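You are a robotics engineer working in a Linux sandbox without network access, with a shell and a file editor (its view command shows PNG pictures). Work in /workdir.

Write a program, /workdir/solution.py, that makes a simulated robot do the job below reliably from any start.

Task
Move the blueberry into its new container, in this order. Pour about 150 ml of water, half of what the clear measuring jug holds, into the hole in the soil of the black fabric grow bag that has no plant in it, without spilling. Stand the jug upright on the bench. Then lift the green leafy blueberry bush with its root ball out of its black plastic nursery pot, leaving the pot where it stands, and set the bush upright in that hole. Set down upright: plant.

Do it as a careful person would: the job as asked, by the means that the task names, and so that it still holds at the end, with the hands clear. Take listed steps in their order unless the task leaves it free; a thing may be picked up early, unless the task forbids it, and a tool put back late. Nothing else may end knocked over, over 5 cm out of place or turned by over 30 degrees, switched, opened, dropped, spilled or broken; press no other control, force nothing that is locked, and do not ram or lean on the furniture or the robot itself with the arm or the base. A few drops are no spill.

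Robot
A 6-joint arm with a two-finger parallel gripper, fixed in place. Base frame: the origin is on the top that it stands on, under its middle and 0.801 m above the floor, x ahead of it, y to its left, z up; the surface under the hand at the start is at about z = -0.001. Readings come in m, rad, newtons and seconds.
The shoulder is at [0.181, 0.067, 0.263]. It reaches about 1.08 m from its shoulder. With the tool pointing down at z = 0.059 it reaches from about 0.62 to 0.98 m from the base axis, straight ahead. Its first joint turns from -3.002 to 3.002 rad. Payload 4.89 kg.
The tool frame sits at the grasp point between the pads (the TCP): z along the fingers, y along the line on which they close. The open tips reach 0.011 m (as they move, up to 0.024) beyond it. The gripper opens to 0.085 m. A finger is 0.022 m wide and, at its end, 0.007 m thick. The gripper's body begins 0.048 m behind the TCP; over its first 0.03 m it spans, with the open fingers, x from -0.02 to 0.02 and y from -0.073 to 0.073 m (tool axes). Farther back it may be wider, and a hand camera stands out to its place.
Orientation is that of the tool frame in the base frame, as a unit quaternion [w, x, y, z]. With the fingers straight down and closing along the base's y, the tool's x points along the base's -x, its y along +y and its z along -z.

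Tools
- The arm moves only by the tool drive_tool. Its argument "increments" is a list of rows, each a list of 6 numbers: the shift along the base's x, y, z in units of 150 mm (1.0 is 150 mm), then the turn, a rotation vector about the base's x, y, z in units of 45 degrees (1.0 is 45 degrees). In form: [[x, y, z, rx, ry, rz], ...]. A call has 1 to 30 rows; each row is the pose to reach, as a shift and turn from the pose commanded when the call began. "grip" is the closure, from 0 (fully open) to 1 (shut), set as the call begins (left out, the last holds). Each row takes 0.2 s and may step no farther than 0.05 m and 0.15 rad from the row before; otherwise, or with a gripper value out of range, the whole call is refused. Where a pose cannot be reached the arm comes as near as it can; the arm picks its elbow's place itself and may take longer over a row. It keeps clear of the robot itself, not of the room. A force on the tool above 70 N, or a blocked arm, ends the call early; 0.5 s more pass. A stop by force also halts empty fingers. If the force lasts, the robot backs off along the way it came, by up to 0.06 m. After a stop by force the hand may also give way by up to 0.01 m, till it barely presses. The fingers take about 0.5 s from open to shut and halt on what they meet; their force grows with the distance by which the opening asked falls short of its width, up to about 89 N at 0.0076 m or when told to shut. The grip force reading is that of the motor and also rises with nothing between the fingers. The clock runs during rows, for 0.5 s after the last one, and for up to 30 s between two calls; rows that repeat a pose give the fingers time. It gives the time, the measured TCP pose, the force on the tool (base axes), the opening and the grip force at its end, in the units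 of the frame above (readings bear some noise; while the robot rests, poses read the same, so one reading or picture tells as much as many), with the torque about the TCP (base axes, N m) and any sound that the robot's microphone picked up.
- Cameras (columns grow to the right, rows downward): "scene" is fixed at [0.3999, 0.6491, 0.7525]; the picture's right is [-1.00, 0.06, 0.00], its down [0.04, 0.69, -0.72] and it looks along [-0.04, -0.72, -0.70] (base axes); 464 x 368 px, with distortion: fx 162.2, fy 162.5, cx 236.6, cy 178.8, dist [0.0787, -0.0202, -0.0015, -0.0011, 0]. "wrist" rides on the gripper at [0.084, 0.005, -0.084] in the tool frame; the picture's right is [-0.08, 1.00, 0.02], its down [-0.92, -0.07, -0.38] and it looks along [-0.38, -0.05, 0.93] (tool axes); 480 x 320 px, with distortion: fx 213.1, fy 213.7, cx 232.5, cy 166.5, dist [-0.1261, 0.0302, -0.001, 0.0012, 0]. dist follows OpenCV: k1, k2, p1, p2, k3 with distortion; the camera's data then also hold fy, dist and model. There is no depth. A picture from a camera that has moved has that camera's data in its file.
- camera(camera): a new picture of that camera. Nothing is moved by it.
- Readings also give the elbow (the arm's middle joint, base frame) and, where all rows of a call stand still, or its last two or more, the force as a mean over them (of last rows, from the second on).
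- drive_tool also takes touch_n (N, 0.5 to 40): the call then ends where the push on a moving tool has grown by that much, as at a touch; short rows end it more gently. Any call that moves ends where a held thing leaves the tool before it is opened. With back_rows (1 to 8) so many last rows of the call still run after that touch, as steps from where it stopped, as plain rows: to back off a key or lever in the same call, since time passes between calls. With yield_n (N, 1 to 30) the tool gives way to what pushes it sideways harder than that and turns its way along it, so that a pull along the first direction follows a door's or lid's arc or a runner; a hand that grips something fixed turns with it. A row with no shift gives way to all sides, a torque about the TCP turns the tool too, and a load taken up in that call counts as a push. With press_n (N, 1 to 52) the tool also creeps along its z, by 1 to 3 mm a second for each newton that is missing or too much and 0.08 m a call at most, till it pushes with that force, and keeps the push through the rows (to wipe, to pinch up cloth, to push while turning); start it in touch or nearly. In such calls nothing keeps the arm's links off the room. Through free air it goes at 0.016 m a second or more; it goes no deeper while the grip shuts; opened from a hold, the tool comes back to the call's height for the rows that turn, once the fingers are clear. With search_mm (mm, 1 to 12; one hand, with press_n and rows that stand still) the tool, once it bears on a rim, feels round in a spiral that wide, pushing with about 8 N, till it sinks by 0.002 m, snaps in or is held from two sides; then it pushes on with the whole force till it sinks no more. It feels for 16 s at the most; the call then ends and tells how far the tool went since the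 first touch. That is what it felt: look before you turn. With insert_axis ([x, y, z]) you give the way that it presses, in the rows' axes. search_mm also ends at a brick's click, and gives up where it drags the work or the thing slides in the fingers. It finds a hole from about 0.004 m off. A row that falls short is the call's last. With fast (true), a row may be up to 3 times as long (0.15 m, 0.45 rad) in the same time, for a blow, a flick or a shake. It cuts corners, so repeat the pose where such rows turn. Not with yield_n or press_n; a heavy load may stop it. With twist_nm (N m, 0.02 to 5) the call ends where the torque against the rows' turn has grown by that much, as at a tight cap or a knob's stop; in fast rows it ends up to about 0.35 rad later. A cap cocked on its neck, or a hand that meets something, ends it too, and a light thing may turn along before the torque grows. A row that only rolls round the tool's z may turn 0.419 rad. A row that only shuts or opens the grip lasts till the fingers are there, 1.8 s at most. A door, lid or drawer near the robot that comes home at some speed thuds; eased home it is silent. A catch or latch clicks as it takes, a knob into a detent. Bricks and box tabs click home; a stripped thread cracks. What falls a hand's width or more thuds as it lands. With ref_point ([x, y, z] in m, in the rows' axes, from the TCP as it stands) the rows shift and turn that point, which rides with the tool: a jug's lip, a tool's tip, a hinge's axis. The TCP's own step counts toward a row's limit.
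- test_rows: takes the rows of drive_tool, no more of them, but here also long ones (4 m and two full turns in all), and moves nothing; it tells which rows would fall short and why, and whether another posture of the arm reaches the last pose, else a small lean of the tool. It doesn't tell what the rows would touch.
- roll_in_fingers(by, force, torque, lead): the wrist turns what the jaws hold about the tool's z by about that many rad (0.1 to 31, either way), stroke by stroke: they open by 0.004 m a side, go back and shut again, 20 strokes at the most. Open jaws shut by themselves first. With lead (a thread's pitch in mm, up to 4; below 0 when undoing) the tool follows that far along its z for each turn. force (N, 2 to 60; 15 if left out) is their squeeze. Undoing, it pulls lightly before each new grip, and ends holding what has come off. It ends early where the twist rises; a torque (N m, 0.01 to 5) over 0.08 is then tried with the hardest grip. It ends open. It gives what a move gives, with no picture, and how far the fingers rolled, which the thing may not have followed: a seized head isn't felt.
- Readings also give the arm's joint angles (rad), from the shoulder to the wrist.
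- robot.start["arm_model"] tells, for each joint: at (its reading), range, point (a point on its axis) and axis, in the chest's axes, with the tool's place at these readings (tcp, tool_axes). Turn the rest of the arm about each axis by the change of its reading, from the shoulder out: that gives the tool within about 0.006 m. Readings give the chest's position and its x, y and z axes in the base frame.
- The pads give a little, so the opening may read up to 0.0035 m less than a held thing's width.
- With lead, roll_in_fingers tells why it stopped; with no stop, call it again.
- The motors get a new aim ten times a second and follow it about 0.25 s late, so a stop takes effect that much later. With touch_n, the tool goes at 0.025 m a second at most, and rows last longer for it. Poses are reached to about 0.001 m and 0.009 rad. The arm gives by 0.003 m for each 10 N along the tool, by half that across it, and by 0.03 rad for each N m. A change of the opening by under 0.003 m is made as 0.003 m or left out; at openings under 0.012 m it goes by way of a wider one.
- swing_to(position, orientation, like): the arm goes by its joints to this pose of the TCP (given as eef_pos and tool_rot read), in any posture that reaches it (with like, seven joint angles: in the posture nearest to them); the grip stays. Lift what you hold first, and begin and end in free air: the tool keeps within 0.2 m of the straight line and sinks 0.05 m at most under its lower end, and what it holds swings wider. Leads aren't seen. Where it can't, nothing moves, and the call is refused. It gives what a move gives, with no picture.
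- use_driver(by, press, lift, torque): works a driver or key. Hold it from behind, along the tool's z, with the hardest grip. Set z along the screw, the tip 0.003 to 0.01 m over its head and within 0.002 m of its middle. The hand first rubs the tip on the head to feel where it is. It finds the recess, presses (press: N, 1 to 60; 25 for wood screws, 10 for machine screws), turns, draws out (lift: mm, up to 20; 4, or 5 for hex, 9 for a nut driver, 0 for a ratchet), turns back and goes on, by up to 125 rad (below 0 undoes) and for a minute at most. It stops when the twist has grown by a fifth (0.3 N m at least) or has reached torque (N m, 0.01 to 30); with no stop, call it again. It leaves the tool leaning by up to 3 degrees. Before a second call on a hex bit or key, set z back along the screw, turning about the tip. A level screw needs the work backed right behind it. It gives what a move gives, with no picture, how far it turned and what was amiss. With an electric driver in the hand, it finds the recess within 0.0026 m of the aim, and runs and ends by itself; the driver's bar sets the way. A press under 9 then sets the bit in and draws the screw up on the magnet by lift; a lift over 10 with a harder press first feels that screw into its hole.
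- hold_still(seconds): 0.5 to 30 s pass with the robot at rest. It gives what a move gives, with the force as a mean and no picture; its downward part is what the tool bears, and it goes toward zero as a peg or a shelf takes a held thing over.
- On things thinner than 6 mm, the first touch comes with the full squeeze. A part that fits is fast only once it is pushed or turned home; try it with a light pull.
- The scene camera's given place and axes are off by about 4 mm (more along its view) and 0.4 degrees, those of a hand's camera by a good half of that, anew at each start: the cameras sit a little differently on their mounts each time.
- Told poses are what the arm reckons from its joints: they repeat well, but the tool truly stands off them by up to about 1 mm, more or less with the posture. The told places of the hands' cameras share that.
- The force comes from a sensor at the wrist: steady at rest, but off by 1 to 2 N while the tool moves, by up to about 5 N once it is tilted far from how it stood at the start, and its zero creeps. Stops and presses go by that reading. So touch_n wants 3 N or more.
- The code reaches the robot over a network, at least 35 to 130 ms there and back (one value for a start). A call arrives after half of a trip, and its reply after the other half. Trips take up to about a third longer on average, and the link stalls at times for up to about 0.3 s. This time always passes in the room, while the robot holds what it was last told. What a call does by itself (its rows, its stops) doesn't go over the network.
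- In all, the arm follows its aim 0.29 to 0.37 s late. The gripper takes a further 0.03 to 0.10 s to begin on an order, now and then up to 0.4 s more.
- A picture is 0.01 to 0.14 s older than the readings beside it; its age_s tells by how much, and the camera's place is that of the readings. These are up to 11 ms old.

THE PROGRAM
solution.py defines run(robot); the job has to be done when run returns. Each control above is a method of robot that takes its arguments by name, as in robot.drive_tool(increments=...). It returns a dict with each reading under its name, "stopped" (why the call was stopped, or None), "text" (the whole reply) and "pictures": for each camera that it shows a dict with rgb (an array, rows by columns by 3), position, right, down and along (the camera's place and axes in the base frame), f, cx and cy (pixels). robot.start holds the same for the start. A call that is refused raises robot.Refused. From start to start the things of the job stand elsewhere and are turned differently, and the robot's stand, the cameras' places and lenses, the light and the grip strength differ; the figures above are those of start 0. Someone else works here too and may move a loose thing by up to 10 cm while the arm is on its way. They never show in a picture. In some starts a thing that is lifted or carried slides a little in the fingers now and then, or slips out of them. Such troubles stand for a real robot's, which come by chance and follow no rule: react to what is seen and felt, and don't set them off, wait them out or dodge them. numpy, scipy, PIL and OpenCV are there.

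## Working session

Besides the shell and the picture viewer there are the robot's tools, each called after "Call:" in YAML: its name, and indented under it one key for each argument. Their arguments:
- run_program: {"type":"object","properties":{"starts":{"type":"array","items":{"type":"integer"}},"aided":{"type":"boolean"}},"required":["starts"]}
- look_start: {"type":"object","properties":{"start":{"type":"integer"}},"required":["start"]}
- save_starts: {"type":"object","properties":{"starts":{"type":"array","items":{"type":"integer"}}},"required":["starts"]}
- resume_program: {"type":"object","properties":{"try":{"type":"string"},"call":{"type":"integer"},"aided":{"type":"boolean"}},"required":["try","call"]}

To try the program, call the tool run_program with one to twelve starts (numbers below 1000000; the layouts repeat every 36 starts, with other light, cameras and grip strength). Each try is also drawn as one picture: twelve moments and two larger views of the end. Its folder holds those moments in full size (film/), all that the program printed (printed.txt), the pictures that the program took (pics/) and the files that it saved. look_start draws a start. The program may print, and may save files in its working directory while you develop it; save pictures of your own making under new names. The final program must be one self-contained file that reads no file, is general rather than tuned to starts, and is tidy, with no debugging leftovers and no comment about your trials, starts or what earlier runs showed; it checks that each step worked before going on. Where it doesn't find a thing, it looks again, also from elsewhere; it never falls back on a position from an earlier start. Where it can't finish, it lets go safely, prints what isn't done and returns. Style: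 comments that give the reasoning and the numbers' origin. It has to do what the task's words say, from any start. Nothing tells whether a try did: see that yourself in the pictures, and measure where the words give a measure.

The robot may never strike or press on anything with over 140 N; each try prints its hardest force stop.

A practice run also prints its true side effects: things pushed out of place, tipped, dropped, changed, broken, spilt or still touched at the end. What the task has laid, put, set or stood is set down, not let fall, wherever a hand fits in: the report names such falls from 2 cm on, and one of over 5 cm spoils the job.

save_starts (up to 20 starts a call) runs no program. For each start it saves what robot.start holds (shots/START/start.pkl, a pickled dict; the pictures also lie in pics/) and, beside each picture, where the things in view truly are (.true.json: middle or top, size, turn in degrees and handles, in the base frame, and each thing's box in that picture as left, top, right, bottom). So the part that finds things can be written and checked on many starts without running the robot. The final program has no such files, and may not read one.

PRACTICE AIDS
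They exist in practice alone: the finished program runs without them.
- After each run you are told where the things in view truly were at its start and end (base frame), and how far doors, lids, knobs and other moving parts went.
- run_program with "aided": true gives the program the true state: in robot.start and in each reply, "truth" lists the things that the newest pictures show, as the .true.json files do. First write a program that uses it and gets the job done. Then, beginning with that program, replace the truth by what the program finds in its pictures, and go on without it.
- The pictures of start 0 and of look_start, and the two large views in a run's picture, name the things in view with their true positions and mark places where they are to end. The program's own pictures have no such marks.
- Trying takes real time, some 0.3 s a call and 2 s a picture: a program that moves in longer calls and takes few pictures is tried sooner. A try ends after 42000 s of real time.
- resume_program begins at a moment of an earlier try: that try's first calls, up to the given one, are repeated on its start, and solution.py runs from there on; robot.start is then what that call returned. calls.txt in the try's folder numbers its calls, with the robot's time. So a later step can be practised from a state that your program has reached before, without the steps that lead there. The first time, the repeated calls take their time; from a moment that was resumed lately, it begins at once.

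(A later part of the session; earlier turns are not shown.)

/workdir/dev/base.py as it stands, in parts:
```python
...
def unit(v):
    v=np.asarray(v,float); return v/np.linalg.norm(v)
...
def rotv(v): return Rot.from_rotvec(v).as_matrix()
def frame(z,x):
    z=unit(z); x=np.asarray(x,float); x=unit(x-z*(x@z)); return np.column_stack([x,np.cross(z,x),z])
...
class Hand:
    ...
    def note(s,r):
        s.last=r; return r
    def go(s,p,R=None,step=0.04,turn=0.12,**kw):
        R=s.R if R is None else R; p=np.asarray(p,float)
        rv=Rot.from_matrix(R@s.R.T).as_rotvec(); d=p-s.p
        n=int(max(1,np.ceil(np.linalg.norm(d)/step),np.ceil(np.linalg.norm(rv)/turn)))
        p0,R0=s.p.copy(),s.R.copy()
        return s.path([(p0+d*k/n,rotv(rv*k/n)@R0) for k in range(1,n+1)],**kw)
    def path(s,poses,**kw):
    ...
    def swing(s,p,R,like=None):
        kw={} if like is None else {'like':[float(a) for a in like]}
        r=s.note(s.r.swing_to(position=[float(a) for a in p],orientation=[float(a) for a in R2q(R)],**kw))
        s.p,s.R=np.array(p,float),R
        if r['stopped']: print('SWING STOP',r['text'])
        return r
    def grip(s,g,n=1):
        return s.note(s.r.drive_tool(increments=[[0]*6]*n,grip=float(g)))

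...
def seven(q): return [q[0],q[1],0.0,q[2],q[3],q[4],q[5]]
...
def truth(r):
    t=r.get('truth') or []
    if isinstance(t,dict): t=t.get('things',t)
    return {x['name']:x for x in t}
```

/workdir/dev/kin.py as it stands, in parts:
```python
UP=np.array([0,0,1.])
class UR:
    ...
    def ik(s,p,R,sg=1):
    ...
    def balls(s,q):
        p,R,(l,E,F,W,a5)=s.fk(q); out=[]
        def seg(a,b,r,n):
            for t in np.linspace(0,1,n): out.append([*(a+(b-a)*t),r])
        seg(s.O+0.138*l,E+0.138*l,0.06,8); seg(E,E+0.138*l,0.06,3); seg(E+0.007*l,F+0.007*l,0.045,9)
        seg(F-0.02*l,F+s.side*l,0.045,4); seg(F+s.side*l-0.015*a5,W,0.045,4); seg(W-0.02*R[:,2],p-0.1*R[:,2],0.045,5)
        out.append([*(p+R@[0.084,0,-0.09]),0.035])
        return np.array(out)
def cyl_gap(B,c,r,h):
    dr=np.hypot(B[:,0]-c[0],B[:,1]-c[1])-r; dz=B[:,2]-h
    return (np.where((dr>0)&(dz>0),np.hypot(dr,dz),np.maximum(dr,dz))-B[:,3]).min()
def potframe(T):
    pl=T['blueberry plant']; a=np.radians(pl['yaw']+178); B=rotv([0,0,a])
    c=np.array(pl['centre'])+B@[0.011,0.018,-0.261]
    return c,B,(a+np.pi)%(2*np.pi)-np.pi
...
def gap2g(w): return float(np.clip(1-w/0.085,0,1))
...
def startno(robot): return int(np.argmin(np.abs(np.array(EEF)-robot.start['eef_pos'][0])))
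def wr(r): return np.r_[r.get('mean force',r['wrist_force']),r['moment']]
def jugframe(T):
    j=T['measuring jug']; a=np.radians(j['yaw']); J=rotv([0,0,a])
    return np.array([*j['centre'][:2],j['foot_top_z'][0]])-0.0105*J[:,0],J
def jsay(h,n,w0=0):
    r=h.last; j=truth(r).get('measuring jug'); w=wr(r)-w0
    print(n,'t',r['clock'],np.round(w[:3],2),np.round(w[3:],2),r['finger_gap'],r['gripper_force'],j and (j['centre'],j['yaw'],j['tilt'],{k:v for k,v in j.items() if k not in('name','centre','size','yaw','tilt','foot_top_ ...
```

```bash
cd /workdir && for s in 0 12 31; do echo == $s; head -30 runs/011_start$s/printed.txt | cut -c1-170; done; cat runs/011_start0/calls.txt | sed -n 38,52p | cut -c1-200
```

```text
== 0
rim40 at t 11.5 [0. 0. 0.] [0. 0. 0.] 0.0453 0.3 ([0.791, 0.129, 0.072], 176.0, 0, {})  
  shut t 13.0 [ 1.03 -0.16  0.83] [-0.06  0.22 -0.02] 0.0044 85.7 ([0.788, 0.129, 0.072], 178.0, 1, {})  
  lift t 14.6 [ 0.66 -0.02 -6.38] [-0.17  0.34  0.  ] 0.0044 85.6 ([0.788, 0.129, 0.081], 179.0, 1, {})  
  lift t 16.4 [ 0.86 -0.02 -6.98] [-0.16  0.36 -0.01] 0.0044 85.8 ([0.788, 0.129, 0.172], 179.0, 1, {})  
  wait t 31.9 [ 0.75  0.18 -7.18] [-0.24  0.33 -0.01] 0.0044 85.5 ([0.788, 0.129, 0.172], 178.0, 1, {})  
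  tilt t 35.2 [ 0.56  1.08 -6.38] [-0.32  0.1   0.07] 0.0044 86.3 ([0.743, 0.133, 0.167], 179.0, 39, {})  
  wait t 50.7 [ 0.71  0.64 -6.25] [-0.31  0.06  0.05] 0.0044 85.6 ([0.744, 0.133, 0.167], 179.0, 39, {})  
  back t 53.8 [ 0.56 -0.02 -6.38] [-0.17  0.31  0.  ] 0.0044 86.5 ([0.787, 0.129, 0.171], 179.0, 1, {})  
  down t 56.8 [ 0.96 -0.12 -4.48] [-0.19  0.4   0.  ] 0.0044 86.0 ([0.788, 0.13, 0.072], 179.0, 1, {})  
  off t 59.0 [ 0.56 -0.32 -0.88] [0.07 0.07 0.01] 0.0449 0.0 ([0.788, 0.13, 0.072], 179.0, 0, {})  
rim90 at t 67.4 [0. 0. 0.] [0. 0. 0.] 0.0449 0.0 ([0.788, 0.13, 0.072], 179.0, 0, {})  
  shut t 68.9 [0.54 0.76 0.19] [-0.13  0.01 -0.06] 0.0048 86.2 ([0.785, 0.13, 0.072], -177.0, 1, {})  
  lift t 70.2 [-0.01  0.42 -6.48] [-0.38 -0.01 -0.01] 0.0048 86.4 ([0.784, 0.13, 0.083], -177.0, 1, {})  
  lift t 71.9 [ 0.09  0.22 -6.78] [-0.37  0.01 -0.01] 0.0048 86.5 ([0.784, 0.13, 0.173], -177.0, 1, {})  
  wait t 87.5 [ 0.    0.25 -6.68] [-0.4  -0.01  0.  ] 0.0048 86.2 ([0.784, 0.13, 0.172], -177.0, 1, {})  
STOP None 0.0008 [0.7982, 0.0739, 0.2316] [-0.098, 1.285, 0.0, 0.019, 0.686, 1.524, -0.066] [0.7, 0.3, -6.3] ['out of reach, approached as far as the arm can: row 12 (row
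  tilt t 90.8 [ 0.39  1.22 -6.28] [-0.53 -0.16  0.04] 0.0048 86.3 ([0.753, 0.132, 0.191], -176.0, 35, {})  
  wait t 106.3 [ 0.55  1.34 -6.56] [-0.52 -0.08  0.05] 0.0048 86.8 ([0.753, 0.131, 0.192], -176.0, 35, {})  
  back t 109.2 [-0.31  0.72 -6.28] [-0.46 -0.06 -0.01] 0.0048 86.4 ([0.782, 0.131, 0.172], -177.0, 1, {})  
  down t 112.3 [-0.21  0.62 -5.58] [-0.43 -0.02  0.  ] 0.0048 86.6 ([0.782, 0.13, 0.073], -177.0, 1, {})  
  off t 114.7 [ 0.19  0.32 -0.98] [-0.03  0.03 -0.01] 0.0449 0.1 ([0.783, 0.131, 0.072], -178.0, 0, {})  
top at t 122.2 [0. 0. 0.] [0. 0. 0.] 0.0449 0.1 ([0.783, 0.131, 0.072], -178.0, 0, {})  
  shut t 123.5 [-0.42 -0.11  0.67] [-0.09 -0.09  0.09] 0.0216 88.8 ([0.783, 0.131, 0.072], -178.0, 0, {})  
  lift t 125.2 [ 0.33 -0.55 -6.65] [ 0.05  0.43 -0.02] 0.0216 88.7 ([0.782, 0.131, 0.081], -178.0, 0, {})  
STOP stopped in row 5: the held thing left the tool; the commanded pose is now the measured one 0.0003 [0.7195, 0.1285, 0.2292] [-0.009, 0.497, 0.0, 1.51, 2.009, 1.573, -
  lift t 127.0 [ 0.13 -0.15 -0.45] [ 0.03 -0.02 -0.02] 0.0 66.5 ([0.736, 0.124, 0.075], -179.0, 3, {}) stopped in row 5: the held thing left the tool; the commanded pose 
  wait t 142.5 [ 0.12 -0.2  -0.57] [ 0.05 -0.01 -0.03] 0.0 66.9 ([0.732, 0.127, 0.072], -177.0, 0, {})  
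  tilt t 145.7 [0.23 0.45 0.05] [-0.08  0.02  0.01] 0.0 66.4 ([0.732, 0.127, 0.072], -177.0, 0, {})  
  wait t 161.2 [0.3  0.51 0.25] [-0.11  0.02  0.02] 0.0 66.8 ([0.732, 0.127, 0.072], -177.0, 0, {})  
  back t 164.3 [-0.37  0.35 -0.05] [-0.04 -0.08 -0.02] 0.0 67.3 ([0.732, 0.127, 0.072], -177.0, 0, {})  
== 12
rim40 at t 12.0 [0. 0. 0.] [0. 0. 0.] 0.0452 0.1 ([0.815, 0.173, 0.071], 73.0, 0, {})  
  shut t 13.6 [ 0.09  0.27 -0.46] [0.1  0.01 0.  ] 0.0039 50.4 ([0.816, 0.176, 0.071], 76.0, 0, {})  
  lift t 15.0 [ 0.04  0.62 -5.58] [0.1 0.1 0. ] 0.0039 50.7 ([0.816, 0.176, 0.08], 76.0, 1, {})  
  lift t 16.8 [-0.86  0.82 -4.98] [ 0.06 -0.05  0.  ] 0.0039 51.3 ([0.816, 0.176, 0.171], 76.0, 1, {})  
  wait t 32.4 [-0.68  0.8  -4.94] [ 0.07  0.03 -0.01] 0.0039 51.4 ([0.816, 0.176, 0.171], 76.0, 1, {})  
  tilt t 35.9 [ 1.34  0.02 -3.78] [-0.14  0.36  0.03] 0.0039 51.0 ([0.83, 0.219, 0.166], 77.0, 39, {})  
  wait t 51.5 [ 1.41 -0.04 -3.61] [-0.12  0.4   0.06] 0.0039 51.2 ([0.83, 0.219, 0.166], 77.0, 39, {})  
  back t 54.7 [-0.06  0.92 -5.38] [0.05 0.1  0.01] 0.0039 50.4 ([0.816, 0.176, 0.171], 76.0, 1, {})  
  down t 57.9 [ 0.04  0.42 -3.78] [0.12 0.18 0.01] 0.0039 50.6 ([0.816, 0.176, 0.072], 76.0, 1, {})  
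  off t 60.2 [ 0.14  0.62 -1.88] [-0.12  0.03 -0.02] 0.0449 0.0 ([0.816, 0.175, 0.071], 76.0, 0, {})  
rim90 at t 69.0 [0. 0. 0.] [0. 0. 0.] 0.0449 0.0 ([0.816, 0.175, 0.071], 76.0, 0, {})  
  shut t 70.5 [-0.11  0.9   0.74] [-0.04  0.25  0.  ] 0.0047 52.1 ([0.816, 0.18, 0.072], 81.0, 1, {})  
  lift t 71.8 [-1.    0.39 -3.19] [-0.11  0.06 -0.04] 0.0047 51.6 ([0.817, 0.18, 0.081], 81.0, 1, {})  
  lift t 73.6 [-0.7   0.69 -3.39] [-0.05  0.12 -0.01] 0.0047 51.6 ([0.817, 0.179, 0.172], 81.0, 1, {})  
  wait t 89.2 [-0.92  0.8  -3.49] [-0.05  0.09 -0.01] 0.0047 51.7 ([0.817, 0.179, 0.172], 81.0, 1, {})  
  tilt t 92.6 [ 1.3  -0.61 -2.49] [-0.11  0.42  0.12] 0.0047 51.6 ([0.825, 0.212, 0.194], 82.0, 40, {})  
  wait t 108.2 [-0.2  -0.51 -2.32] [-0.13  0.26 -0.01] 0.0047 51.6 ([0.825, 0.213, 0.195], 82.0, 40, {})  
  back t 111.7 [-0.8   0.59 -4.09] [-0.05  0.16 -0.01] 0.0047 51.4 ([0.817, 0.18, 0.172], 81.0, 1, {})  
  down t 114.9 [-1.3   0.29 -2.59] [-0.01  0.09  0.  ] 0.0047 51.4 ([0.817, 0.18, 0.072], 81.0, 1, {})  
  off t 117.5 [-0.9   0.09  0.51] [-0.03 -0.12 -0.01] 0.0449 0.0 ([0.818, 0.18, 0.071], 81.0, 0, {})  
top at t 125.7 [0. 0. 0.] [0. 0. 0.] 0.0449 0.1 ([0.818, 0.18, 0.071], 81.0, 0, {})  
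  shut t 127.1 [0.26 0.19 0.32] [0.09 0.07 0.  ] 0.0215 53.5 ([0.818, 0.18, 0.071], 81.0, 0, {})  
  lift t 128.6 [-0.74 -0.27 -4.68] [ 0.35 -0.16 -0.01] 0.0215 53.4 ([0.818, 0.181, 0.081], 81.0, 0, {})  
  lift t 130.4 [-0.24 -0.07 -4.78] [ 0.32 -0.07 -0.01] 0.0215 53.8 ([0.818, 0.181, 0.171], 81.0, 0, {})  
  wait t 146.0 [-0.11  0.1  -4.91] [ 0.28 -0.04 -0.02] 0.0215 53.5 ([0.818, 0.181, 0.171], 81.0, 0, {})  
  tilt t 149.4 [ 0.46 -0.47 -2.88] [0.03 0.05 0.03] 0.0215 53.6 ([0.826, 0.231, 0.144], 81.0, 40, {})  
  wait t 165.1 [ 0.83 -0.12 -2.63] [-0.05  0.07  0.06] 0.0215 54.1 ([0.827, 0.232, 0.143], 81.0, 40, {})  
  back t 168.5 [-0.64  0.93 -4.58] [ 0.17 -0.13  0.  ] 0.0215 53.4 ([0.818, 0.181, 0.171], 81.0, 1, {})  
  down t 171.8 [-0.84  1.23 -2.58] [ 0.01 -0.08 -0.03] 0.0215 53.7 ([0.818, 0.181, 0.071], 81.0, 0, {})  
  off t 174.4 [-0.74  0.23 -0.88] [-0.02 -0.1  -0.01] 0.0452 0.0 ([0.818, 0.181, 0.071], 81.0, 0, {})  
== 31
rim40 at t 8.1 [0. 0. 0.] [0. 0. 0.] 0.0451 0.0 ([0.614, 0.045, 0.072], -124.0, 0, {})  
  shut t 9.5 [0.13 0.36 0.5 ] [-0.12 -0.01 -0.01] 0.004 63.8 ([0.612, 0.042, 0.072], -120.0, 1, {})  
  lift t 11.0 [-0.29 -0.21 -4.44] [-0.21 -0.05 -0.01] 0.004 63.4 ([0.612, 0.043, 0.081], -120.0, 1, {})  
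  lift t 12.6 [-0.09 -0.21 -4.24] [-0.24 -0.05 -0.01] 0.004 63.1 ([0.611, 0.043, 0.172], -120.0, 1, {})  
  wait t 28.2 [ 0.1  -0.32 -4.28] [-0.22 -0.03  0.01] 0.004 63.2 ([0.611, 0.043, 0.172], -120.0, 1, {})  
  tilt t 31.3 [ 0.71 -0.61 -4.64] [-0.05 -0.05 -0.06] 0.004 63.4 ([0.587, 0.005, 0.167], -119.0, 39, {})  
  wait t 46.9 [ 0.51 -0.66 -4.6 ] [-0.02 -0.06 -0.07] 0.004 63.4 ([0.587, 0.005, 0.167], -119.0, 39, {})  
  back t 49.9 [ 0.01 -0.31 -4.34] [-0.25 -0.03  0.01] 0.004 63.2 ([0.612, 0.043, 0.173], -120.0, 1, {})  
  down t 52.8 [-0.29  0.19 -2.14] [-0.29 -0.03  0.01] 0.004 63.3 ([0.612, 0.042, 0.072], -120.0, 1, {})  
  off t 55.1 [ 0.21 -0.21 -0.74] [0.   0.03 0.02] 0.0449 0.0 ([0.612, 0.044, 0.072], -120.0, 0, {})  
rim90 at t 63.1 [0. 0. 0.] [0. 0. 0.] 0.0449 0.0 ([0.612, 0.044, 0.072], -120.0, 0, {})  
  shut t 64.4 [-0.88  0.29 -0.03] [ 0.01  0.1  -0.02] 0.0048 64.6 ([0.609, 0.041, 0.073], -116.0, 1, {})  
  lift t 65.6 [ 0.5   0.05 -4.37] [-0.12 -0.15 -0.01] 0.0048 64.3 ([0.61, 0.041, 0.082], -116.0, 1, {})  
  lift t 67.2 [ 0.7  -0.05 -4.27] [-0.09 -0.13  0.02] 0.0048 64.1 ([0.609, 0.041, 0.173], -116.0, 1, {})  
  wait t 82.8 [ 0.73 -0.13 -4.22] [-0.09 -0.09  0.01] 0.0048 64.5 ([0.61, 0.041, 0.173], -116.0, 1, {})  
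  tilt t 86.0 [ 0.7  -0.55 -4.67] [ 0.06 -0.21 -0.06] 0.0048 64.8 ([0.593, 0.011, 0.196], -115.0, 39, {})  
  wait t 101.5 [ 0.49 -0.59 -4.53] [ 0.05 -0.23 -0.05] 0.0048 64.6 ([0.593, 0.011, 0.196], -115.0, 40, {})  
  back t 104.6 [ 1.1   0.05 -3.97] [-0.11 -0.09  0.02] 0.0048 64.5 ([0.61, 0.04, 0.173], -116.0, 1, {})  
  down t 107.4 [ 0.7   0.25 -3.97] [-0.14 -0.13  0.  ] 0.0048 64.7 ([0.609, 0.041, 0.073], -116.0, 1, {})  
  off t 109.5 [ 0.6  -0.15 -0.27] [ 0.03  0.04 -0.02] 0.0449 0.0 ([0.609, 0.042, 0.072], -116.0, 0, {})  
top at t 117.0 [0. 0. 0.] [0. 0. 0.] 0.0449 0.0 ([0.609, 0.042, 0.072], -116.0, 0, {})  
  shut t 118.2 [-0.45 -0.32  0.22] [-0.08 -0.05  0.05] 0.0216 66.9 ([0.609, 0.042, 0.072], -116.0, 0, {})  
  lift t 119.6 [ 0.14 -0.66 -4.44] [-0.17  0.16  0.01] 0.0216 67.2 ([0.609, 0.041, 0.081], -116.0, 0, {})  
  lift t 121.2 [ 0.24 -0.26 -4.74] [-0.25  0.18 -0.02] 0.0216 67.2 ([0.609, 0.041, 0.172], -116.0, 0, {})  
  wait t 136.8 [ 0.16 -0.26 -4.69] [-0.25  0.13 -0.02] 0.0216 66.7 ([0.609, 0.041, 0.172], -116.0, 0, {})  
  tilt t 139.9 [ 0.14 -0.26 -4.74] [-0.09  0.07 -0.06] 0.0216 66.6 ([0.587, -0.004, 0.144], -116.0, 40, {})  
  wait t 155.5 [ 0.45 -0.61 -4.91] [-0.05  0.12 -0.12] 0.0216 66.9 ([0.587, -0.004, 0.144], -116.0, 40, {})  
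  back t 158.6 [ 0.24 -0.36 -4.54] [-0.23  0.18 -0.02] 0.0216 66.8 ([0.609, 0.042, 0.172], -116.0, 0, {})  
  down t 161.4 [-0.56 -0.46 -3.34] [-0.21  0.08  0.  ] 0.0216 66.6 ([0.608, 0.042, 0.072], -116.0, 0, {})  
  off t 163.7 [ 0.24 -0.36 -0.54] [ 0.04  0.05 -0.02] 0.0449 0.0 ([0.608, 0.041, 0.072], -116.0, 0, {})  
38 114.7 s camera
39 115.9 s swing_to
40 116.8 s drive_tool
41 120.7 s drive_tool
42 122.2 s hold_still
43 123.5 s drive_tool
44 125.2 s drive_tool
45 127.0 s drive_tool
46 142.5 s hold_still
47 142.5 s camera
48 142.6 s camera
49 145.7 s drive_tool
50 161.2 s hold_still
51 164.3 s drive_tool
52 165.4 s drive_tool
```

```bash
cd /workdir && python3 -c "
import pickle
d=pickle.load(open('shots/0/start.pkl','rb'))
for k,v in d['arm_model'].items(): print(k,v)
print(d['text'])
for s in range(36):
    d=pickle.load(open(f'shots/{s}/start.pkl','rb')); print(s,d['eef_pos'],d['tool_rot'],d['joint angles'],d['pictures']['scene']['position'])
"
```

```text
at [-1.06203, 0.0274, 0.0, 1.39557, 1.42244, 1.5708, -1.06256]
range [[-2.96706, 2.96706], [-1.65806, 1.95477], [0.0, 0.0], [0.03491, 2.86234], [-1.15192, 4.76475], [-2.96706, 2.96706], [-3.05433, 3.05433]]
point [[0.06, 0.0, 0.0], [0.1805, 0.0672, 0.0], [0.1805, 0.0672, 0.0], [0.0718, -0.0068, 0.4249], [0.2607, -0.3454, 0.4826], [0.3716, -0.2835, 0.4826], [0.4202, -0.3708, 0.3826]]
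axis [[0.0, 0.0, 1.0], [0.8734, 0.4871, 0.0], [0.0, 0.0, 0.0], [0.8734, 0.4871, 0.0], [-0.8734, -0.4871, 0.0], [-0.4871, 0.8734, 0.0005], [-0.0003, 0.0004, -1.0]]
slides [False, False, False, False, False, False, False]
tcp [0.4202, -0.3708, 0.2405]
tool_axes [[-1.0, -0.0006, 0.0003], [-0.0006, 1.0, 0.0004], [-0.0003, 0.0004, -1.0]]
clock: 0.0
eef_pos: [0.4202, -0.3708, 0.5035]
tool_rot: [0.0, 0.0, 1.0, 0.0]
wrist_force: [0.0, 0.0, 0.0]
moment: [0.0, 0.0, 0.0]
finger_gap: 0.0851
gripper_force: 0.1
joint angles: [-1.063, 0.028, 0.0, 1.396, 1.422, 1.571, -1.063]
elbow: [0.0719, -0.0071, 0.6879]
chest position: [0.0001, 0.0001, 0.2629]
chest axes: [[1.0, 0.0, 0.0], [0.0, 1.0, 0.0], [0.0, 0.0, 1.0]]
0 [0.4202, -0.3708, 0.5035] [0.0, 0.0, 1.0, 0.0] [-1.063, 0.028, 0.0, 1.396, 1.422, 1.571, -1.063] [0.3999 0.6491 0.7525]
1 [0.4529, -0.1737, 0.5286] [0.0, 0.0, 1.0, -0.001] [-0.733, -0.175, 0.0, 1.517, 1.344, 1.571, -0.735] [0.2199 0.6489 0.7482]
2 [0.4391, 0.0826, 0.4238] [0.0, 0.0, 1.0, 0.0] [-0.138, -0.305, 0.0, 1.883, 1.578, 1.571, -0.138] [0.2198 0.6491 0.9078]
3 [0.434, -0.0168, 0.5041] [0.002, 0.001, 1.0, 0.0] [-0.412, -0.323, 0.0, 1.689, 1.368, 1.569, -0.41] [0.2199 0.4991 0.7482]
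4 [0.5285, -0.1872, 0.5135] [0.001, 0.0, 1.0, 0.0] [-0.651, 0.0, 0.0, 1.398, 1.398, 1.569, -0.649] [0.22   0.4991 0.9034]
5 [0.4766, -0.1069, 0.4844] [0.0, 0.0, 1.0, -0.001] [-0.567, -0.192, 0.0, 1.644, 1.454, 1.571, -0.567] [0.3999 0.6491 0.7465]
6 [0.5324, -0.0962, 0.5111] [-0.001, -0.001, 1.0, 0.0] [-0.482, -0.054, 0.0, 1.456, 1.4, 1.571, -0.483] [0.2199 0.6491 0.9069]
7 [0.4736, -0.0149, 0.5345] [0.0, 0.0, 1.0, 0.0] [-0.367, -0.209, 0.0, 1.527, 1.319, 1.571, -0.365] [0.0501 0.649  0.9107]
8 [0.5651, 0.0637, 0.4648] [-0.001, 0.0, 1.0, 0.0] [-0.141, 0.0, 0.0, 1.524, 1.522, 1.571, -0.141] [0.2199 0.6488 0.7446]
9 [0.294, -0.3936, 0.4502] [0.0, 0.0, 1.0, 0.0] [-1.332, -0.127, 0.0, 1.679, 1.552, 1.571, -1.332] [0.4    0.6493 0.9081]
10 [0.499, -0.0353, 0.5035] [0.0, 0.0, 1.0, 0.0] [-0.389, -0.159, 0.0, 1.569, 1.408, 1.571, -0.389] [0.2202 0.6492 0.7472]
11 [0.4534, -0.1513, 0.4696] [0.0, 0.0, 1.0, 0.0] [-0.691, -0.216, 0.0, 1.702, 1.485, 1.571, -0.691] [0.22  0.649 0.745]
12 [0.3532, -0.4684, 0.4476] [0.0, 0.0, 1.0, 0.0] [-1.257, 0.105, 0.0, 1.457, 1.56, 1.571, -1.257] [0.3998 0.6492 0.9114]
13 [0.4142, -0.2515, 0.4546] [0.0, -0.001, 1.0, 0.0] [-0.932, -0.185, 0.0, 1.716, 1.531, 1.571, -0.934] [0.2199 0.649  0.7487]
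14 [0.1794, -0.4333, 0.4399] [0.0, 0.0, 1.0, 0.0] [-1.606, -0.148, 0.0, 1.723, 1.574, 1.571, -1.606] [0.3998 0.4992 0.9071]
15 [0.3808, -0.2667, 0.5122] [0.0, 0.0, 1.0, -0.001] [-1.021, -0.213, 0.0, 1.59, 1.377, 1.571, -1.021] [0.2198 0.649  0.9066]
16 [0.1733, -0.4269, 0.5162] [0.0, 0.0, 1.0, 0.001] [-1.62, -0.15, 0.0, 1.527, 1.377, 1.571, -1.618] [0.3998 0.6492 0.91  ]
17 [0.2735, -0.3875, 0.5207] [0.0, -0.001, 1.0, 0.0] [-1.375, -0.147, 0.0, 1.515, 1.368, 1.571, -1.375] [0.22   0.6491 0.9085]
18 [0.5237, 0.0162, 0.4805] [0.0, 0.0, 1.0, 0.0] [-0.258, -0.108, 0.0, 1.585, 1.477, 1.571, -0.258] [0.2199 0.6491 0.9062]
19 [0.3952, -0.2619, 0.5379] [0.0, 0.0, 1.0, 0.0] [-0.984, -0.18, 0.0, 1.496, 1.316, 1.571, -0.983] [0.3999 0.4992 0.9126]
20 [0.473, 0.0124, 0.4323] [0.001, 0.0, 1.0, 0.0] [-0.3, -0.243, 0.0, 1.817, 1.578, 1.571, -0.302] [0.0499 0.649  0.7469]
21 [0.2547, -0.4001, 0.5072] [0.0, 0.0, 1.0, 0.0] [-1.424, -0.147, 0.0, 1.548, 1.401, 1.571, -1.424] [0.3997 0.4992 0.9125]
22 [0.3272, -0.455, 0.4547] [0.0, 0.0, 1.0, -0.001] [-1.297, 0.042, 0.0, 1.504, 1.548, 1.571, -1.297] [0.3997 0.649  0.9126]
23 [0.2052, -0.488, 0.4705] [0.0, 0.0, 1.0, 0.0] [-1.548, 0.0, 0.0, 1.508, 1.508, 1.571, -1.548] [0.3998 0.4993 0.9048]
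24 [0.384, -0.4078, 0.4871] [0.001, -0.001, 1.0, 0.0] [-1.161, 0.031, 0.0, 1.435, 1.466, 1.569, -1.162] [0.22   0.4991 0.7468]
25 [0.571, -0.185, 0.4527] [0.001, 0.0, 1.0, 0.0] [-0.597, 0.08, 0.0, 1.47, 1.552, 1.569, -0.597] [0.2197 0.6489 0.7507]
26 [0.1475, -0.4272, 0.4599] [0.0, 0.0, 1.0, 0.0] [-1.681, -0.18, 0.0, 1.698, 1.517, 1.571, -1.681] [0.3999 0.4993 0.9048]
27 [0.6241, 0.151, 0.4418] [0.0, 0.0, 1.0, 0.0] [0.03, 0.18, 0.0, 1.384, 1.564, 1.571, 0.03] [0.0501 0.6491 0.7454]
28 [0.6049, -0.0031, 0.4503] [0.0, 0.0, 1.0, 0.0] [-0.255, 0.086, 0.0, 1.471, 1.555, 1.571, -0.255] [0.22   0.6491 0.7438]
29 [0.3057, -0.3783, 0.5274] [0.001, 0.002, 1.0, 0.0] [-1.297, -0.124, 0.0, 1.477, 1.354, 1.569, -1.293] [0.3998 0.6491 0.7533]
30 [0.4472, -0.1461, 0.5038] [0.0, 0.0, 1.0, -0.001] [-0.691, -0.225, 0.0, 1.62, 1.398, 1.571, -0.691] [0.2198 0.649  0.9111]
31 [0.5429, -0.0268, 0.5031] [0.0, 0.0, 1.0, 0.0] [-0.337, -0.054, 0.0, 1.478, 1.424, 1.571, -0.337] [0.3997 0.6491 0.7523]
32 [0.5083, -0.1377, 0.4389] [0.0, 0.0, 1.0, 0.0] [-0.588, -0.099, 0.0, 1.684, 1.583, 1.571, -0.588] [0.2201 0.4993 0.9082]
33 [0.4293, 0.0437, 0.505] [-0.001, -0.001, 1.0, 0.0] [-0.251, -0.326, 0.0, 1.688, 1.361, 1.571, -0.251] [0.2199 0.4991 0.7497]
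34 [0.5444, -0.1328, 0.4983] [0.0, 0.0, 1.0, 0.0] [-0.538, -0.01, 0.0, 1.447, 1.436, 1.571, -0.538] [0.2199 0.649  0.9089]
35 [0.4458, 0.086, 0.5036] [0.0, 0.001, 1.0, 0.0] [-0.127, -0.269, 0.0, 1.653, 1.382, 1.571, -0.126] [0.05   0.6489 0.748 ]
```

View /workdir/runs/011_start31/film.png

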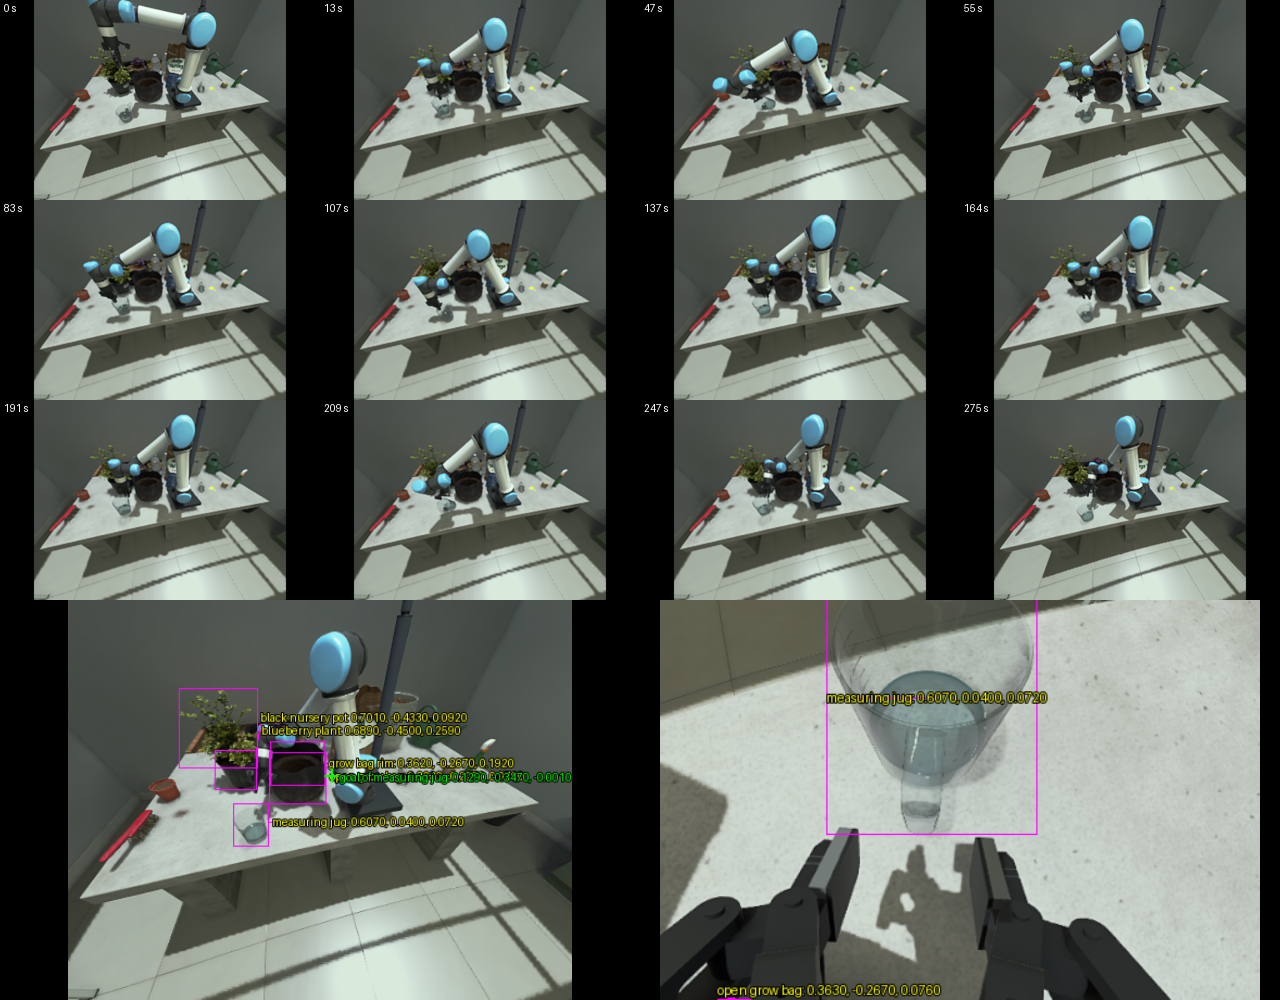

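```bash
cd /workdir && cat > dev/plan.py <<'E'
def Rz(a): return rotv([0,0,a])
def hd(a): return np.array([np.cos(a),np.sin(a),0])
def wrap(a): return (a+np.pi)%(2*np.pi)-np.pi
LIP=np.array([-0.076,0,0.143])
def rim_grasp(side,lean,flip):
    "TCP pose in the jug frame; lean>0 puts the wrist over the handle"
    R=rotv([-side*0.09,0,0])@rotv([0,lean,0])@frame([0,0,-1],[1 if flip else -1,0,0])
    return np.array([0,side*0.056,0.133]),R
def line(a,b,step=0.03,turn=0.12):
    rv=Rot.from_matrix(b[1]@a[1].T).as_rotvec(); d=b[0]-a[0]
    n=int(max(1,np.ceil(np.linalg.norm(d)/step),np.ceil(np.linalg.norm(rv)/turn)))
    return [(a[0]+d*k/n,rotv(rv*k/n)@a[1]) for k in range(1,n+1)]
def mul(a,b): return a[0]+a[1]@b[0],a[1]@b[1]
def pour_pose(hole,psi,th):
    J=Rz(psi+np.pi)@rotv([0,-th,0])
    low=min((J@(np.array([-0.047,0,0])-LIP))[2],0)
    L=hole-0.02*hd(psi)+UP*(0.27-low)
    return L-J@LIP,J
def carry(c,yaw,end,dyaw,hole,pot,n):
    out=[]
    for s in np.linspace(0,1,n):
        s=s*s*(3-2*s); p=c+(end-c)*s; p[2]=c[2]
        v=p-pot; v[2]=0; d=np.linalg.norm(v); p=p+v/d*max(0,0.36-d)*min(1,4*s,4*(1-s))
        p[2]+=np.interp(np.linalg.norm((p-hole)[:2]),[0.3,0.55],[0.27,0.06])
        out.append((p,Rz(yaw+dyaw*s)))
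    return out
def score(u,poses,sg,hole,pot,q0=None):
    worst=1; why=''
    n=np.cross(unit(pot-hole),UP)
    for p,R in poses:
        q=u.ik(p,R,sg)
        if q is None: return -1,'ik'
        if q0 is not None and np.abs(q-q0).max()>1.0: return -1,'jump'
        q0=q; B=u.balls(q)
        far=np.maximum(0.16-(B[:,:3]-hole)@n,B[:,2]-0.36)-B[:,3]
        m={'bag':cyl_gap(B[8:],hole,0.18,0.246),'bush':cyl_gap(B,pot,0.15,0.52),'far':far[8:].min(),'q5':(2.6-abs(q[4]))*0.2,'q5s':(abs(q[4])-0.2)*0.2,'q3':(q[2]-0.15)*0.2,'q3b':(2.7-q[2])*0.2,
           'rng':min((q-u.rng[:,0]).min(),(u.rng[:,1]-q).min())*0.3,'self':(np.linalg.norm(B[:8,None,:3]-B[None,24:,:3],axis=2)-0.105).min()}
        k=min(m,key=m.get)
        if m[k]<worst: worst,why=m[k],k
    return worst,why
E
cat > dev/t5.py <<'E'
for f in ('base','kin','plan'): exec(open(f'dev/{f}.py').read())
import glob
def load(s):
    d=pickle.load(open(f'shots/{s}/start.pkl','rb')); T={}
    for c in ('scene','wrist'):
        for t in json.load(open(f'shots/{s}/pics/000_{c}.true.json'))['things']: T[t['name']]=t
    return d,T
if __name__=='__main__':
  for s in (0,10,13,33):
    d,T=load(s); u=UR(d); pot,B,a0=potframe(T); c,J=jugframe(T); hole=np.array([*T['open grow bag']['centre'][:2],c[2]])
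    print('start',s, 'az',np.degrees(np.arctan2(hole[1],hole[0]-0.06)))
    print('          ',' '.join('%8d'%p for p in range(-180,180,20)))
    for lean in (-25,0,20,35):
      for side in (1,-1):
        g=rim_grasp(side,np.radians(lean),0); o=[]
        for psi in range(-180,180,20):
            best=max(score(u,[mul(pour_pose(hole,np.radians(psi),np.radians(t)),rim_grasp(side,np.radians(lean),fl)) for t in range(0,80,6)],1,hole,pot) for fl in (0,1))
            o.append('%3d %-4s'%(max(-9,best[0]*100),best[1]))
        print('%4d %4d  '%(lean,side),' '.join(o))
E
python3 dev/t5.py
```

```text
start 0 az -40.9513339304403
               -180     -160     -140     -120     -100      -80      -60      -40      -20        0       20       40       60       80      100      120      140      160
 -25    1    -9 jump  -2 far   -4 far   -8 far   -9 far   -9 far   -7 far   -2 far   -2 far   -5 bush  -4 bush  -4 q5    -9 ik    -9 jump  -9 ik    -9 ik    -9 ik    -9 ik  
 -25   -1    -7 far   -8 far   -9 far   -9 far   -7 far   -2 far   -2 bush  -4 bush  -1 bush   0 bag    0 bag   -6 q5    -9 ik    -9 ik    -9 ik    -9 ik    -9 ik    -9 jump
   0    1     0 q3b    3 far   -1 far   -1 far   -2 far   -2 far   -2 far   -1 far   -1 bush  -4 bush   0 bush  -3 q5    -6 q5    -4 q5     0 bag    0 bag   -1 q3b   -9 ik  
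   0   -1    -1 far   -2 far   -2 far   -2 far   -1 far    0 far   -2 bush  -4 bush   0 bush   6 bush   1 q5    -4 q5    -5 q5     0 q3b   -2 q3b   -9 ik    -2 q3b    0 q3b 
  20    1     1 q3b    5 q3b    5 far    3 far    2 far    1 far    1 far    2 far    1 bush  -1 bush   0 bush   1 q5     0 q5     1 q5     5 q3b    2 bush   0 q3b    0 q3b 
  20   -1     2 bush   1 far    1 far    3 far    3 far    4 bush   0 bush   0 bush   2 bush   8 q5     3 q5     0 q5     1 q5     1 q3b    0 q3b    0 q3b    0 q3b    3 q3b 
  35    1     3 q3b    6 q3b    7 far    6 far    5 far    4 far    4 far    4 far    5 far    3 bush   3 bush   5 q5     5 q5     7 bag    5 bush   0 bush  -1 bush   0 bush
  35   -1    -1 bush   1 bush   4 far    5 far    6 far    5 bush   3 bush   3 bush   6 bush   9 q3b    7 bag    5 q5     5 q3b    3 q3b    2 q3b    2 q3b    4 q3b    0 bush
start 10 az 4.703614704293192
               -180     -160     -140     -120     -100      -80      -60      -40      -20        0       20       40       60       80      100      120      140      160
 -25    1    -9 ik    -9 ik    -9 ik    -9 jump  -5 far   -8 far   -9 far   -9 far   -6 far   -2 far   -2 bush  -5 bush  -2 bush  -3 q5    -9 ik    -9 jump  -9 bag   -9 ik  
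 -25   -1    -9 ik    -9 ik    -9 jump  -9 far   -9 far   -9 far   -6 far   -2 far   -3 bush  -4 bush  -1 bush   0 bag    0 bag   -4 q5    -9 ik    -9 ik    -9 ik    -9 ik  
   0    1     0 bag    1 bag    0 q3b    0 q5s   -1 far   -2 far   -2 far   -2 far   -2 far   -1 far   -2 bush  -4 bush   0 bush  -1 q5    -6 q5    -5 q5     0 bag    0 bag 
   0   -1     0 far   -3 far   -5 far   -2 far   -2 far   -2 far   -2 far    0 far   -2 bush  -4 bush   0 bush   6 bag    2 q5    -3 q5    -6 q5     0 q5     1 rng    0 bag 
  20    1     2 bush   3 bag    2 q3b    5 q3b    4 far    2 far    2 far    1 far    1 far    2 far    0 bush  -1 bush   1 bush   2 q5     0 q5     1 q5     5 q5     2 bush
  20   -1     1 far    0 far    2 bush   1 far    2 far    2 far    3 far    3 bush   0 bush   0 bush   3 bush   9 far    4 q5     1 q5     0 q5     5 q5     3 bag    3 q3b 
  35    1    -1 bush   1 bush   6 q3b    7 q3b    7 far    6 far    4 far    3 far    3 far    3 far    4 bush   2 bush   3 bush   6 q5     5 q5     6 q5     4 bush   0 bush
  35   -1     3 bush   0 bush  -1 bush   1 bush   4 far    6 far    6 far    5 bush   2 bush   3 bush   6 q3b    8 q3b    6 bag    5 q5     6 q5     6 bag    5 far    4 far 
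start 13 az -35.10897008787703
               -180     -160     -140     -120     -100      -80      -60      -40      -20        0       20       40       60       80      100      120      140      160
 -25    1    -9 ik    -9 jump  -4 far   -7 far   -9 far   -9 far   -8 far   -3 far   -2 far   -5 bush  -4 bush  -3 q5    -9 ik    -9 jump  -9 bag   -9 ik    -9 ik    -9 ik  
 -25   -1    -9 jump  -8 far   -9 far   -9 far   -7 far   -3 far   -2 far   -4 bush  -2 bush   0 bag    0 bag   -4 q5    -9 ik    -9 ik    -9 ik    -9 ik    -9 ik    -9 ik  
   0    1     1 q3b    0 q5s   -1 far   -1 far   -2 far   -2 far   -2 far   -1 far    0 bush  -4 bush  -1 bush  -1 q5    -6 q5    -5 q5     0 bag    0 bag    0 bag    1 bag 
   0   -1    -1 far   -2 far   -2 far   -2 far   -1 far   -1 far   -1 bush  -4 bush  -1 bush   5 bush   2 q5    -3 q5    -6 q5     0 q5     1 rng    0 bag    0 bag    0 far 
  20    1     3 q3b    5 q3b    5 far    3 far    3 far    1 far    1 far    2 far    2 bush   0 bush   0 bush   2 q5     0 q5     1 q5     5 q5     3 bush   2 bush   3 bag 
  20   -1     2 bush   1 far    1 far    3 far    3 far    5 far    0 bush  -1 bush   1 bush   7 bush   4 q5     1 q5     0 q5     5 q5     3 bag    3 bag    4 q3b    1 far 
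  35    1     5 bush   7 q3b    8 far    6 far    5 far    3 far    3 far    3 far    4 far    3 bush   3 bush   6 bush   5 q5     6 q5     6 bag    0 bush  -1 bush   0 bush
  35   -1    -1 bush   0 bush   3 far    5 far    6 far    6 bush   3 bush   3 bush   5 bush   8 q3b    6 bag    5 q5     6 q5     6 bag    6 far    5 far    4 far    0 bush
start 33 az -44.468514507234886
               -180     -160     -140     -120     -100      -80      -60      -40      -20        0       20       40       60       80      100      120      140      160
 -25    1    -1 far   -2 far   -5 far   -9 far   -9 far   -9 far   -5 far   -2 far   -3 bush  -5 bush  -2 bush  -5 q5    -9 ik    -9 jump  -9 ik    -9 ik    -9 ik    -9 ik  
 -25   -1    -6 far   -9 far   -9 far   -9 far   -5 far   -2 far   -3 bush  -4 bush   0 bag    0 bag    0 q5    -7 q5    -9 ik    -9 ik    -9 ik    -9 ik    -9 ik    -9 ik  
   0    1     1 q3b    0 far   -1 far   -1 far   -2 far   -2 far   -1 far    0 far   -3 bush  -3 bush   0 q5    -3 q5    -6 q5    -3 q5     0 bag    0 bag   -2 q3b   -9 ik  
   0   -1    -1 far   -2 far   -2 far   -1 far   -1 far    0 far   -3 bush  -3 bush   1 bush   5 q5     0 q5    -5 q5    -4 q5     0 q3b   -9 ik    -9 ik    -2 q3b    0 q5s 
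  20    1     2 q3b    5 far    3 far    3 far    2 far    1 far    1 far    3 far    0 bush   0 bush   2 bush   1 q5     0 q5     2 q5     4 bush   2 q3b    0 q3b   -1 q3b 
  20   -1     1 far    1 far    2 far    3 far    3 far    2 bush   0 bush   0 bush   4 bush   7 q5     3 q5     0 q5     2 q5     0 q3b    0 q3b   -1 q3b    0 q3b    3 far 
  35    1     4 q3b    6 q3b    6 far    6 far    4 far    3 far   -9 ik     4 far    4 bush   2 bush   4 bush   5 q5     5 q5     6 bag    3 bush   0 bush  -1 bush   2 q3b 
  35   -1     0 bush   3 bush   4 far    6 far    6 far    4 bush   2 bush   4 bush  -9 ik     6 far    6 q5     5 q5     4 q3b    2 q3b    2 q3b    2 q3b    2 bush  -1 bush
```

```bash
cd /workdir && cat >> dev/plan.py <<'E'
def plan_pour(u,c,yaw,hole,pot):
    best=(0.0,None)
    for lean in (30,15):
      for side in (1,-1):
        for fl in (0,1):
            g=rim_grasp(side,np.radians(lean),fl); G=mul((c,Rz(yaw)),g)
            s0,_=score(u,[(G[0]+UP*0.07,G[1]),G],1,hole,pot)
            if s0<=best[0]: continue
            for dy in sorted(np.radians(np.arange(-200,201,20)),key=abs):
                psi=yaw+dy+np.pi
                s1,_=score(u,[mul(pour_pose(hole,psi,np.radians(t)),g) for t in range(78,-1,-13)],1,hole,pot)
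                pen=0.004*abs(dy)
                if min(s0,s1,0.05)-pen<=best[0]: continue
                way=carry(c,yaw,pour_pose(hole,psi,0)[0],dy,hole,pot,20)
                s2,_=score(u,[G]+[mul(w,g) for w in way],1,hole,pot)
                s=min(s0,s1,s2,0.05)-pen
                if s>best[0]: best=(s,(lean,side,fl,dy))
    return best
E
cat > dev/t6.py <<'E'
__name__='x'; exec(open('dev/t5.py').read())
import time
for s in range(36):
    d,T=load(s); u=UR(d); pot,B,a0=potframe(T); c,J=jugframe(T); hole=np.array([*T['open grow bag']['centre'][:2],c[2]])
    t=time.time(); print(s,plan_pour(u,c,np.radians(T['measuring jug']['yaw']),hole,pot),round(time.time()-t,1))
E
python3 dev/t6.py
```

```text
0 (np.float64(0.05), (30, -1, 1, np.float64(0.0))) 0.2
1 (np.float64(0.05), (30, -1, 1, np.float64(0.0))) 0.3
2 (np.float64(0.05), (30, -1, 1, np.float64(0.0))) 0.2
3 (0.0, None) 0.0
4 (np.float64(0.012777669390901344), (15, -1, 0, np.float64(0.0))) 0.1
5 (np.float64(0.047207473196809076), (30, -1, 0, np.float64(-0.6981317007977318))) 0.4
6 (np.float64(0.04504366233219088), (30, -1, 0, np.float64(-0.6981317007977318))) 0.2
7 (np.float64(0.05), (30, -1, 1, np.float64(0.0))) 0.2
8 (0.0, None) 0.0
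9 (np.float64(0.028980672251123454), (15, -1, 1, np.float64(0.0))) 0.2
10 (np.float64(0.05), (30, -1, 0, np.float64(0.0))) 0.3
11 (np.float64(0.04301868299202268), (15, -1, 1, np.float64(-1.7453292519943295))) 0.2
12 (np.float64(0.05), (30, 1, 1, np.float64(0.0))) 0.3
13 (0.0, None) 0.0
14 (np.float64(0.04788992076708012), (15, -1, 1, np.float64(0.3490658503988659))) 0.2
15 (np.float64(0.04751004422451108), (15, 1, 1, np.float64(0.0))) 0.5
16 (np.float64(0.05), (30, -1, 1, np.float64(0.0))) 0.2
17 (np.float64(0.02075581579151666), (15, 1, 0, np.float64(-0.6981317007977318))) 0.2
18 (np.float64(0.047207473196809076), (30, -1, 0, np.float64(-0.6981317007977318))) 0.4
19 (np.float64(0.05), (30, -1, 1, np.float64(0.0))) 0.4
20 (0.0, None) 0.0
21 (np.float64(0.04301868299202268), (15, -1, 1, np.float64(-1.7453292519943295))) 0.4
22 (np.float64(0.047207473196809076), (30, 1, 0, np.float64(0.6981317007977318))) 0.1
23 (np.float64(0.04581120979521361), (30, 1, 0, np.float64(-1.0471975511965976))) 0.2
24 (np.float64(0.047207473196809076), (30, -1, 0, np.float64(-0.6981317007977318))) 0.4
25 (np.float64(0.04581120979521361), (15, -1, 1, np.float64(-1.0471975511965976))) 0.2
26 (np.float64(0.05), (30, 1, 0, np.float64(0.0))) 0.3
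27 (np.float64(0.05), (30, -1, 1, np.float64(0.0))) 0.3
28 (np.float64(0.05), (15, -1, 1, np.float64(0.0))) 0.2
29 (np.float64(0.009764940015103314), (15, -1, 0, np.float64(-0.6981317007977318))) 0.1
30 (np.float64(0.010567640905589027), (15, -1, 0, np.float64(-2.443460952792061))) 0.2
31 (np.float64(0.04605324240259429), (30, 1, 0, np.float64(0.3490658503988659))) 0.3
32 (0.0, None) 0.0
33 (0.0, None) 0.0
34 (0.0, None) 0.0
35 (np.float64(0.05), (30, 1, 0, np.float64(0.0))) 0.4
```

```bash
cd /workdir && cat > dev/ex9.py <<'E'
def run(robot):
    np.set_printoptions(precision=3,suppress=True,linewidth=250)
    h=Hand(robot); u=UR(robot.start); T=truth(robot.start); sn=startno(robot)
    pot,B,a0=potframe(T); c,J=jugframe(T); hole=np.array([*T['open grow bag']['centre'][:2],c[2]])
    h.go([h.p[0],h.p[1],0.58]); h.go([0.5,0.02,0.58])
    T=truth(robot.camera(camera='scene')); c,J=jugframe(T); yaw=np.radians(T['measuring jug']['yaw'])
    _,(lean,side,fl,dy)=plan_pour(u,c,yaw,hole,pot); print(lean,side,fl,dy)
    g=rim_grasp(side,np.radians(lean),fl); p,R=mul((c,J),g)
    h.swing(p+0.12*UP,R,seven(u.ik(p+0.07*UP,R))); h.grip(gap2g(0.045)); robot.camera(camera='wrist')
    h.go(p+0.04*UP); h.go(p,touch_n=4); h.note(robot.hold_still(seconds=1)); w0=wr(h.last); jsay(h,'at',w0); robot.camera(camera='wrist')
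    h.grip(1,2); jsay(h,'  shut',w0); robot.camera(camera='wrist')
    h.go(p+[0,0,0.06],step=0.01); h.note(robot.hold_still(seconds=2)); jsay(h,'  lift',w0); robot.camera(camera='wrist')
    psi=yaw+dy+np.pi; way=[mul(w,g) for w in carry(c,yaw,pour_pose(hole,psi,0)[0],dy,hole,pot,40)]
    h.path(way); h.note(robot.hold_still(seconds=2)); jsay(h,'  over',w0); robot.camera(camera='wrist')
    if h.last['finger_gap']<0.001: return
    P=lambda ts:[mul(pour_pose(hole,psi,np.radians(t)),g) for t in ts]
    h.path(P(np.linspace(0,52,20)))
    end={0:72,12:72,31:72,16:68,24:76,28:64}.get(sn,72)
    for t in range(52,end,4):
        h.path(P(np.linspace(t,t+4,8)[1:])); robot.camera(camera='wrist'); h.note(robot.hold_still(seconds=1)); jsay(h,'  %d'%(t+4),w0)
    robot.camera(camera='scene')
    for k in range(4): h.note(robot.hold_still(seconds=1.5)); jsay(h,'  wait',w0)
    robot.camera(camera='wrist')
    h.path(P(np.linspace(end,0,20))); h.note(robot.hold_still(seconds=2)); jsay(h,'  over',w0); robot.camera(camera='wrist')
    h.path(way[::-1]); h.go(p+[0,0,0.06]); h.note(robot.hold_still(seconds=2)); jsay(h,'  lift',w0); robot.camera(camera='wrist')
    if sn in (0,12,31,16,24,28):
        hole=hole+[0.1,0.3,0]
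        h.go(*way[20]); h.go(*P([0])[0],step=0.02); h.path(P(np.linspace(0,105,40))); robot.hold_still(seconds=4); h.path(P(np.linspace(105,0,20))); h.go(p+[0,0,0.06],R)
        h.note(robot.hold_still(seconds=2)); jsay(h,'  empty',w0); robot.camera(camera='wrist')
    h.go(p+[0,0,0.02]); h.go(p-[0,0,0.005],touch_n=6); jsay(h,'  down',w0)
    h.grip(gap2g(0.045)); h.go(h.p+0.1*UP); jsay(h,'  off',w0); robot.camera(camera='wrist')
E
cat dev/base.py dev/kin.py dev/plan.py dev/ex9.py > solution.py
```

```text
(no output)
```

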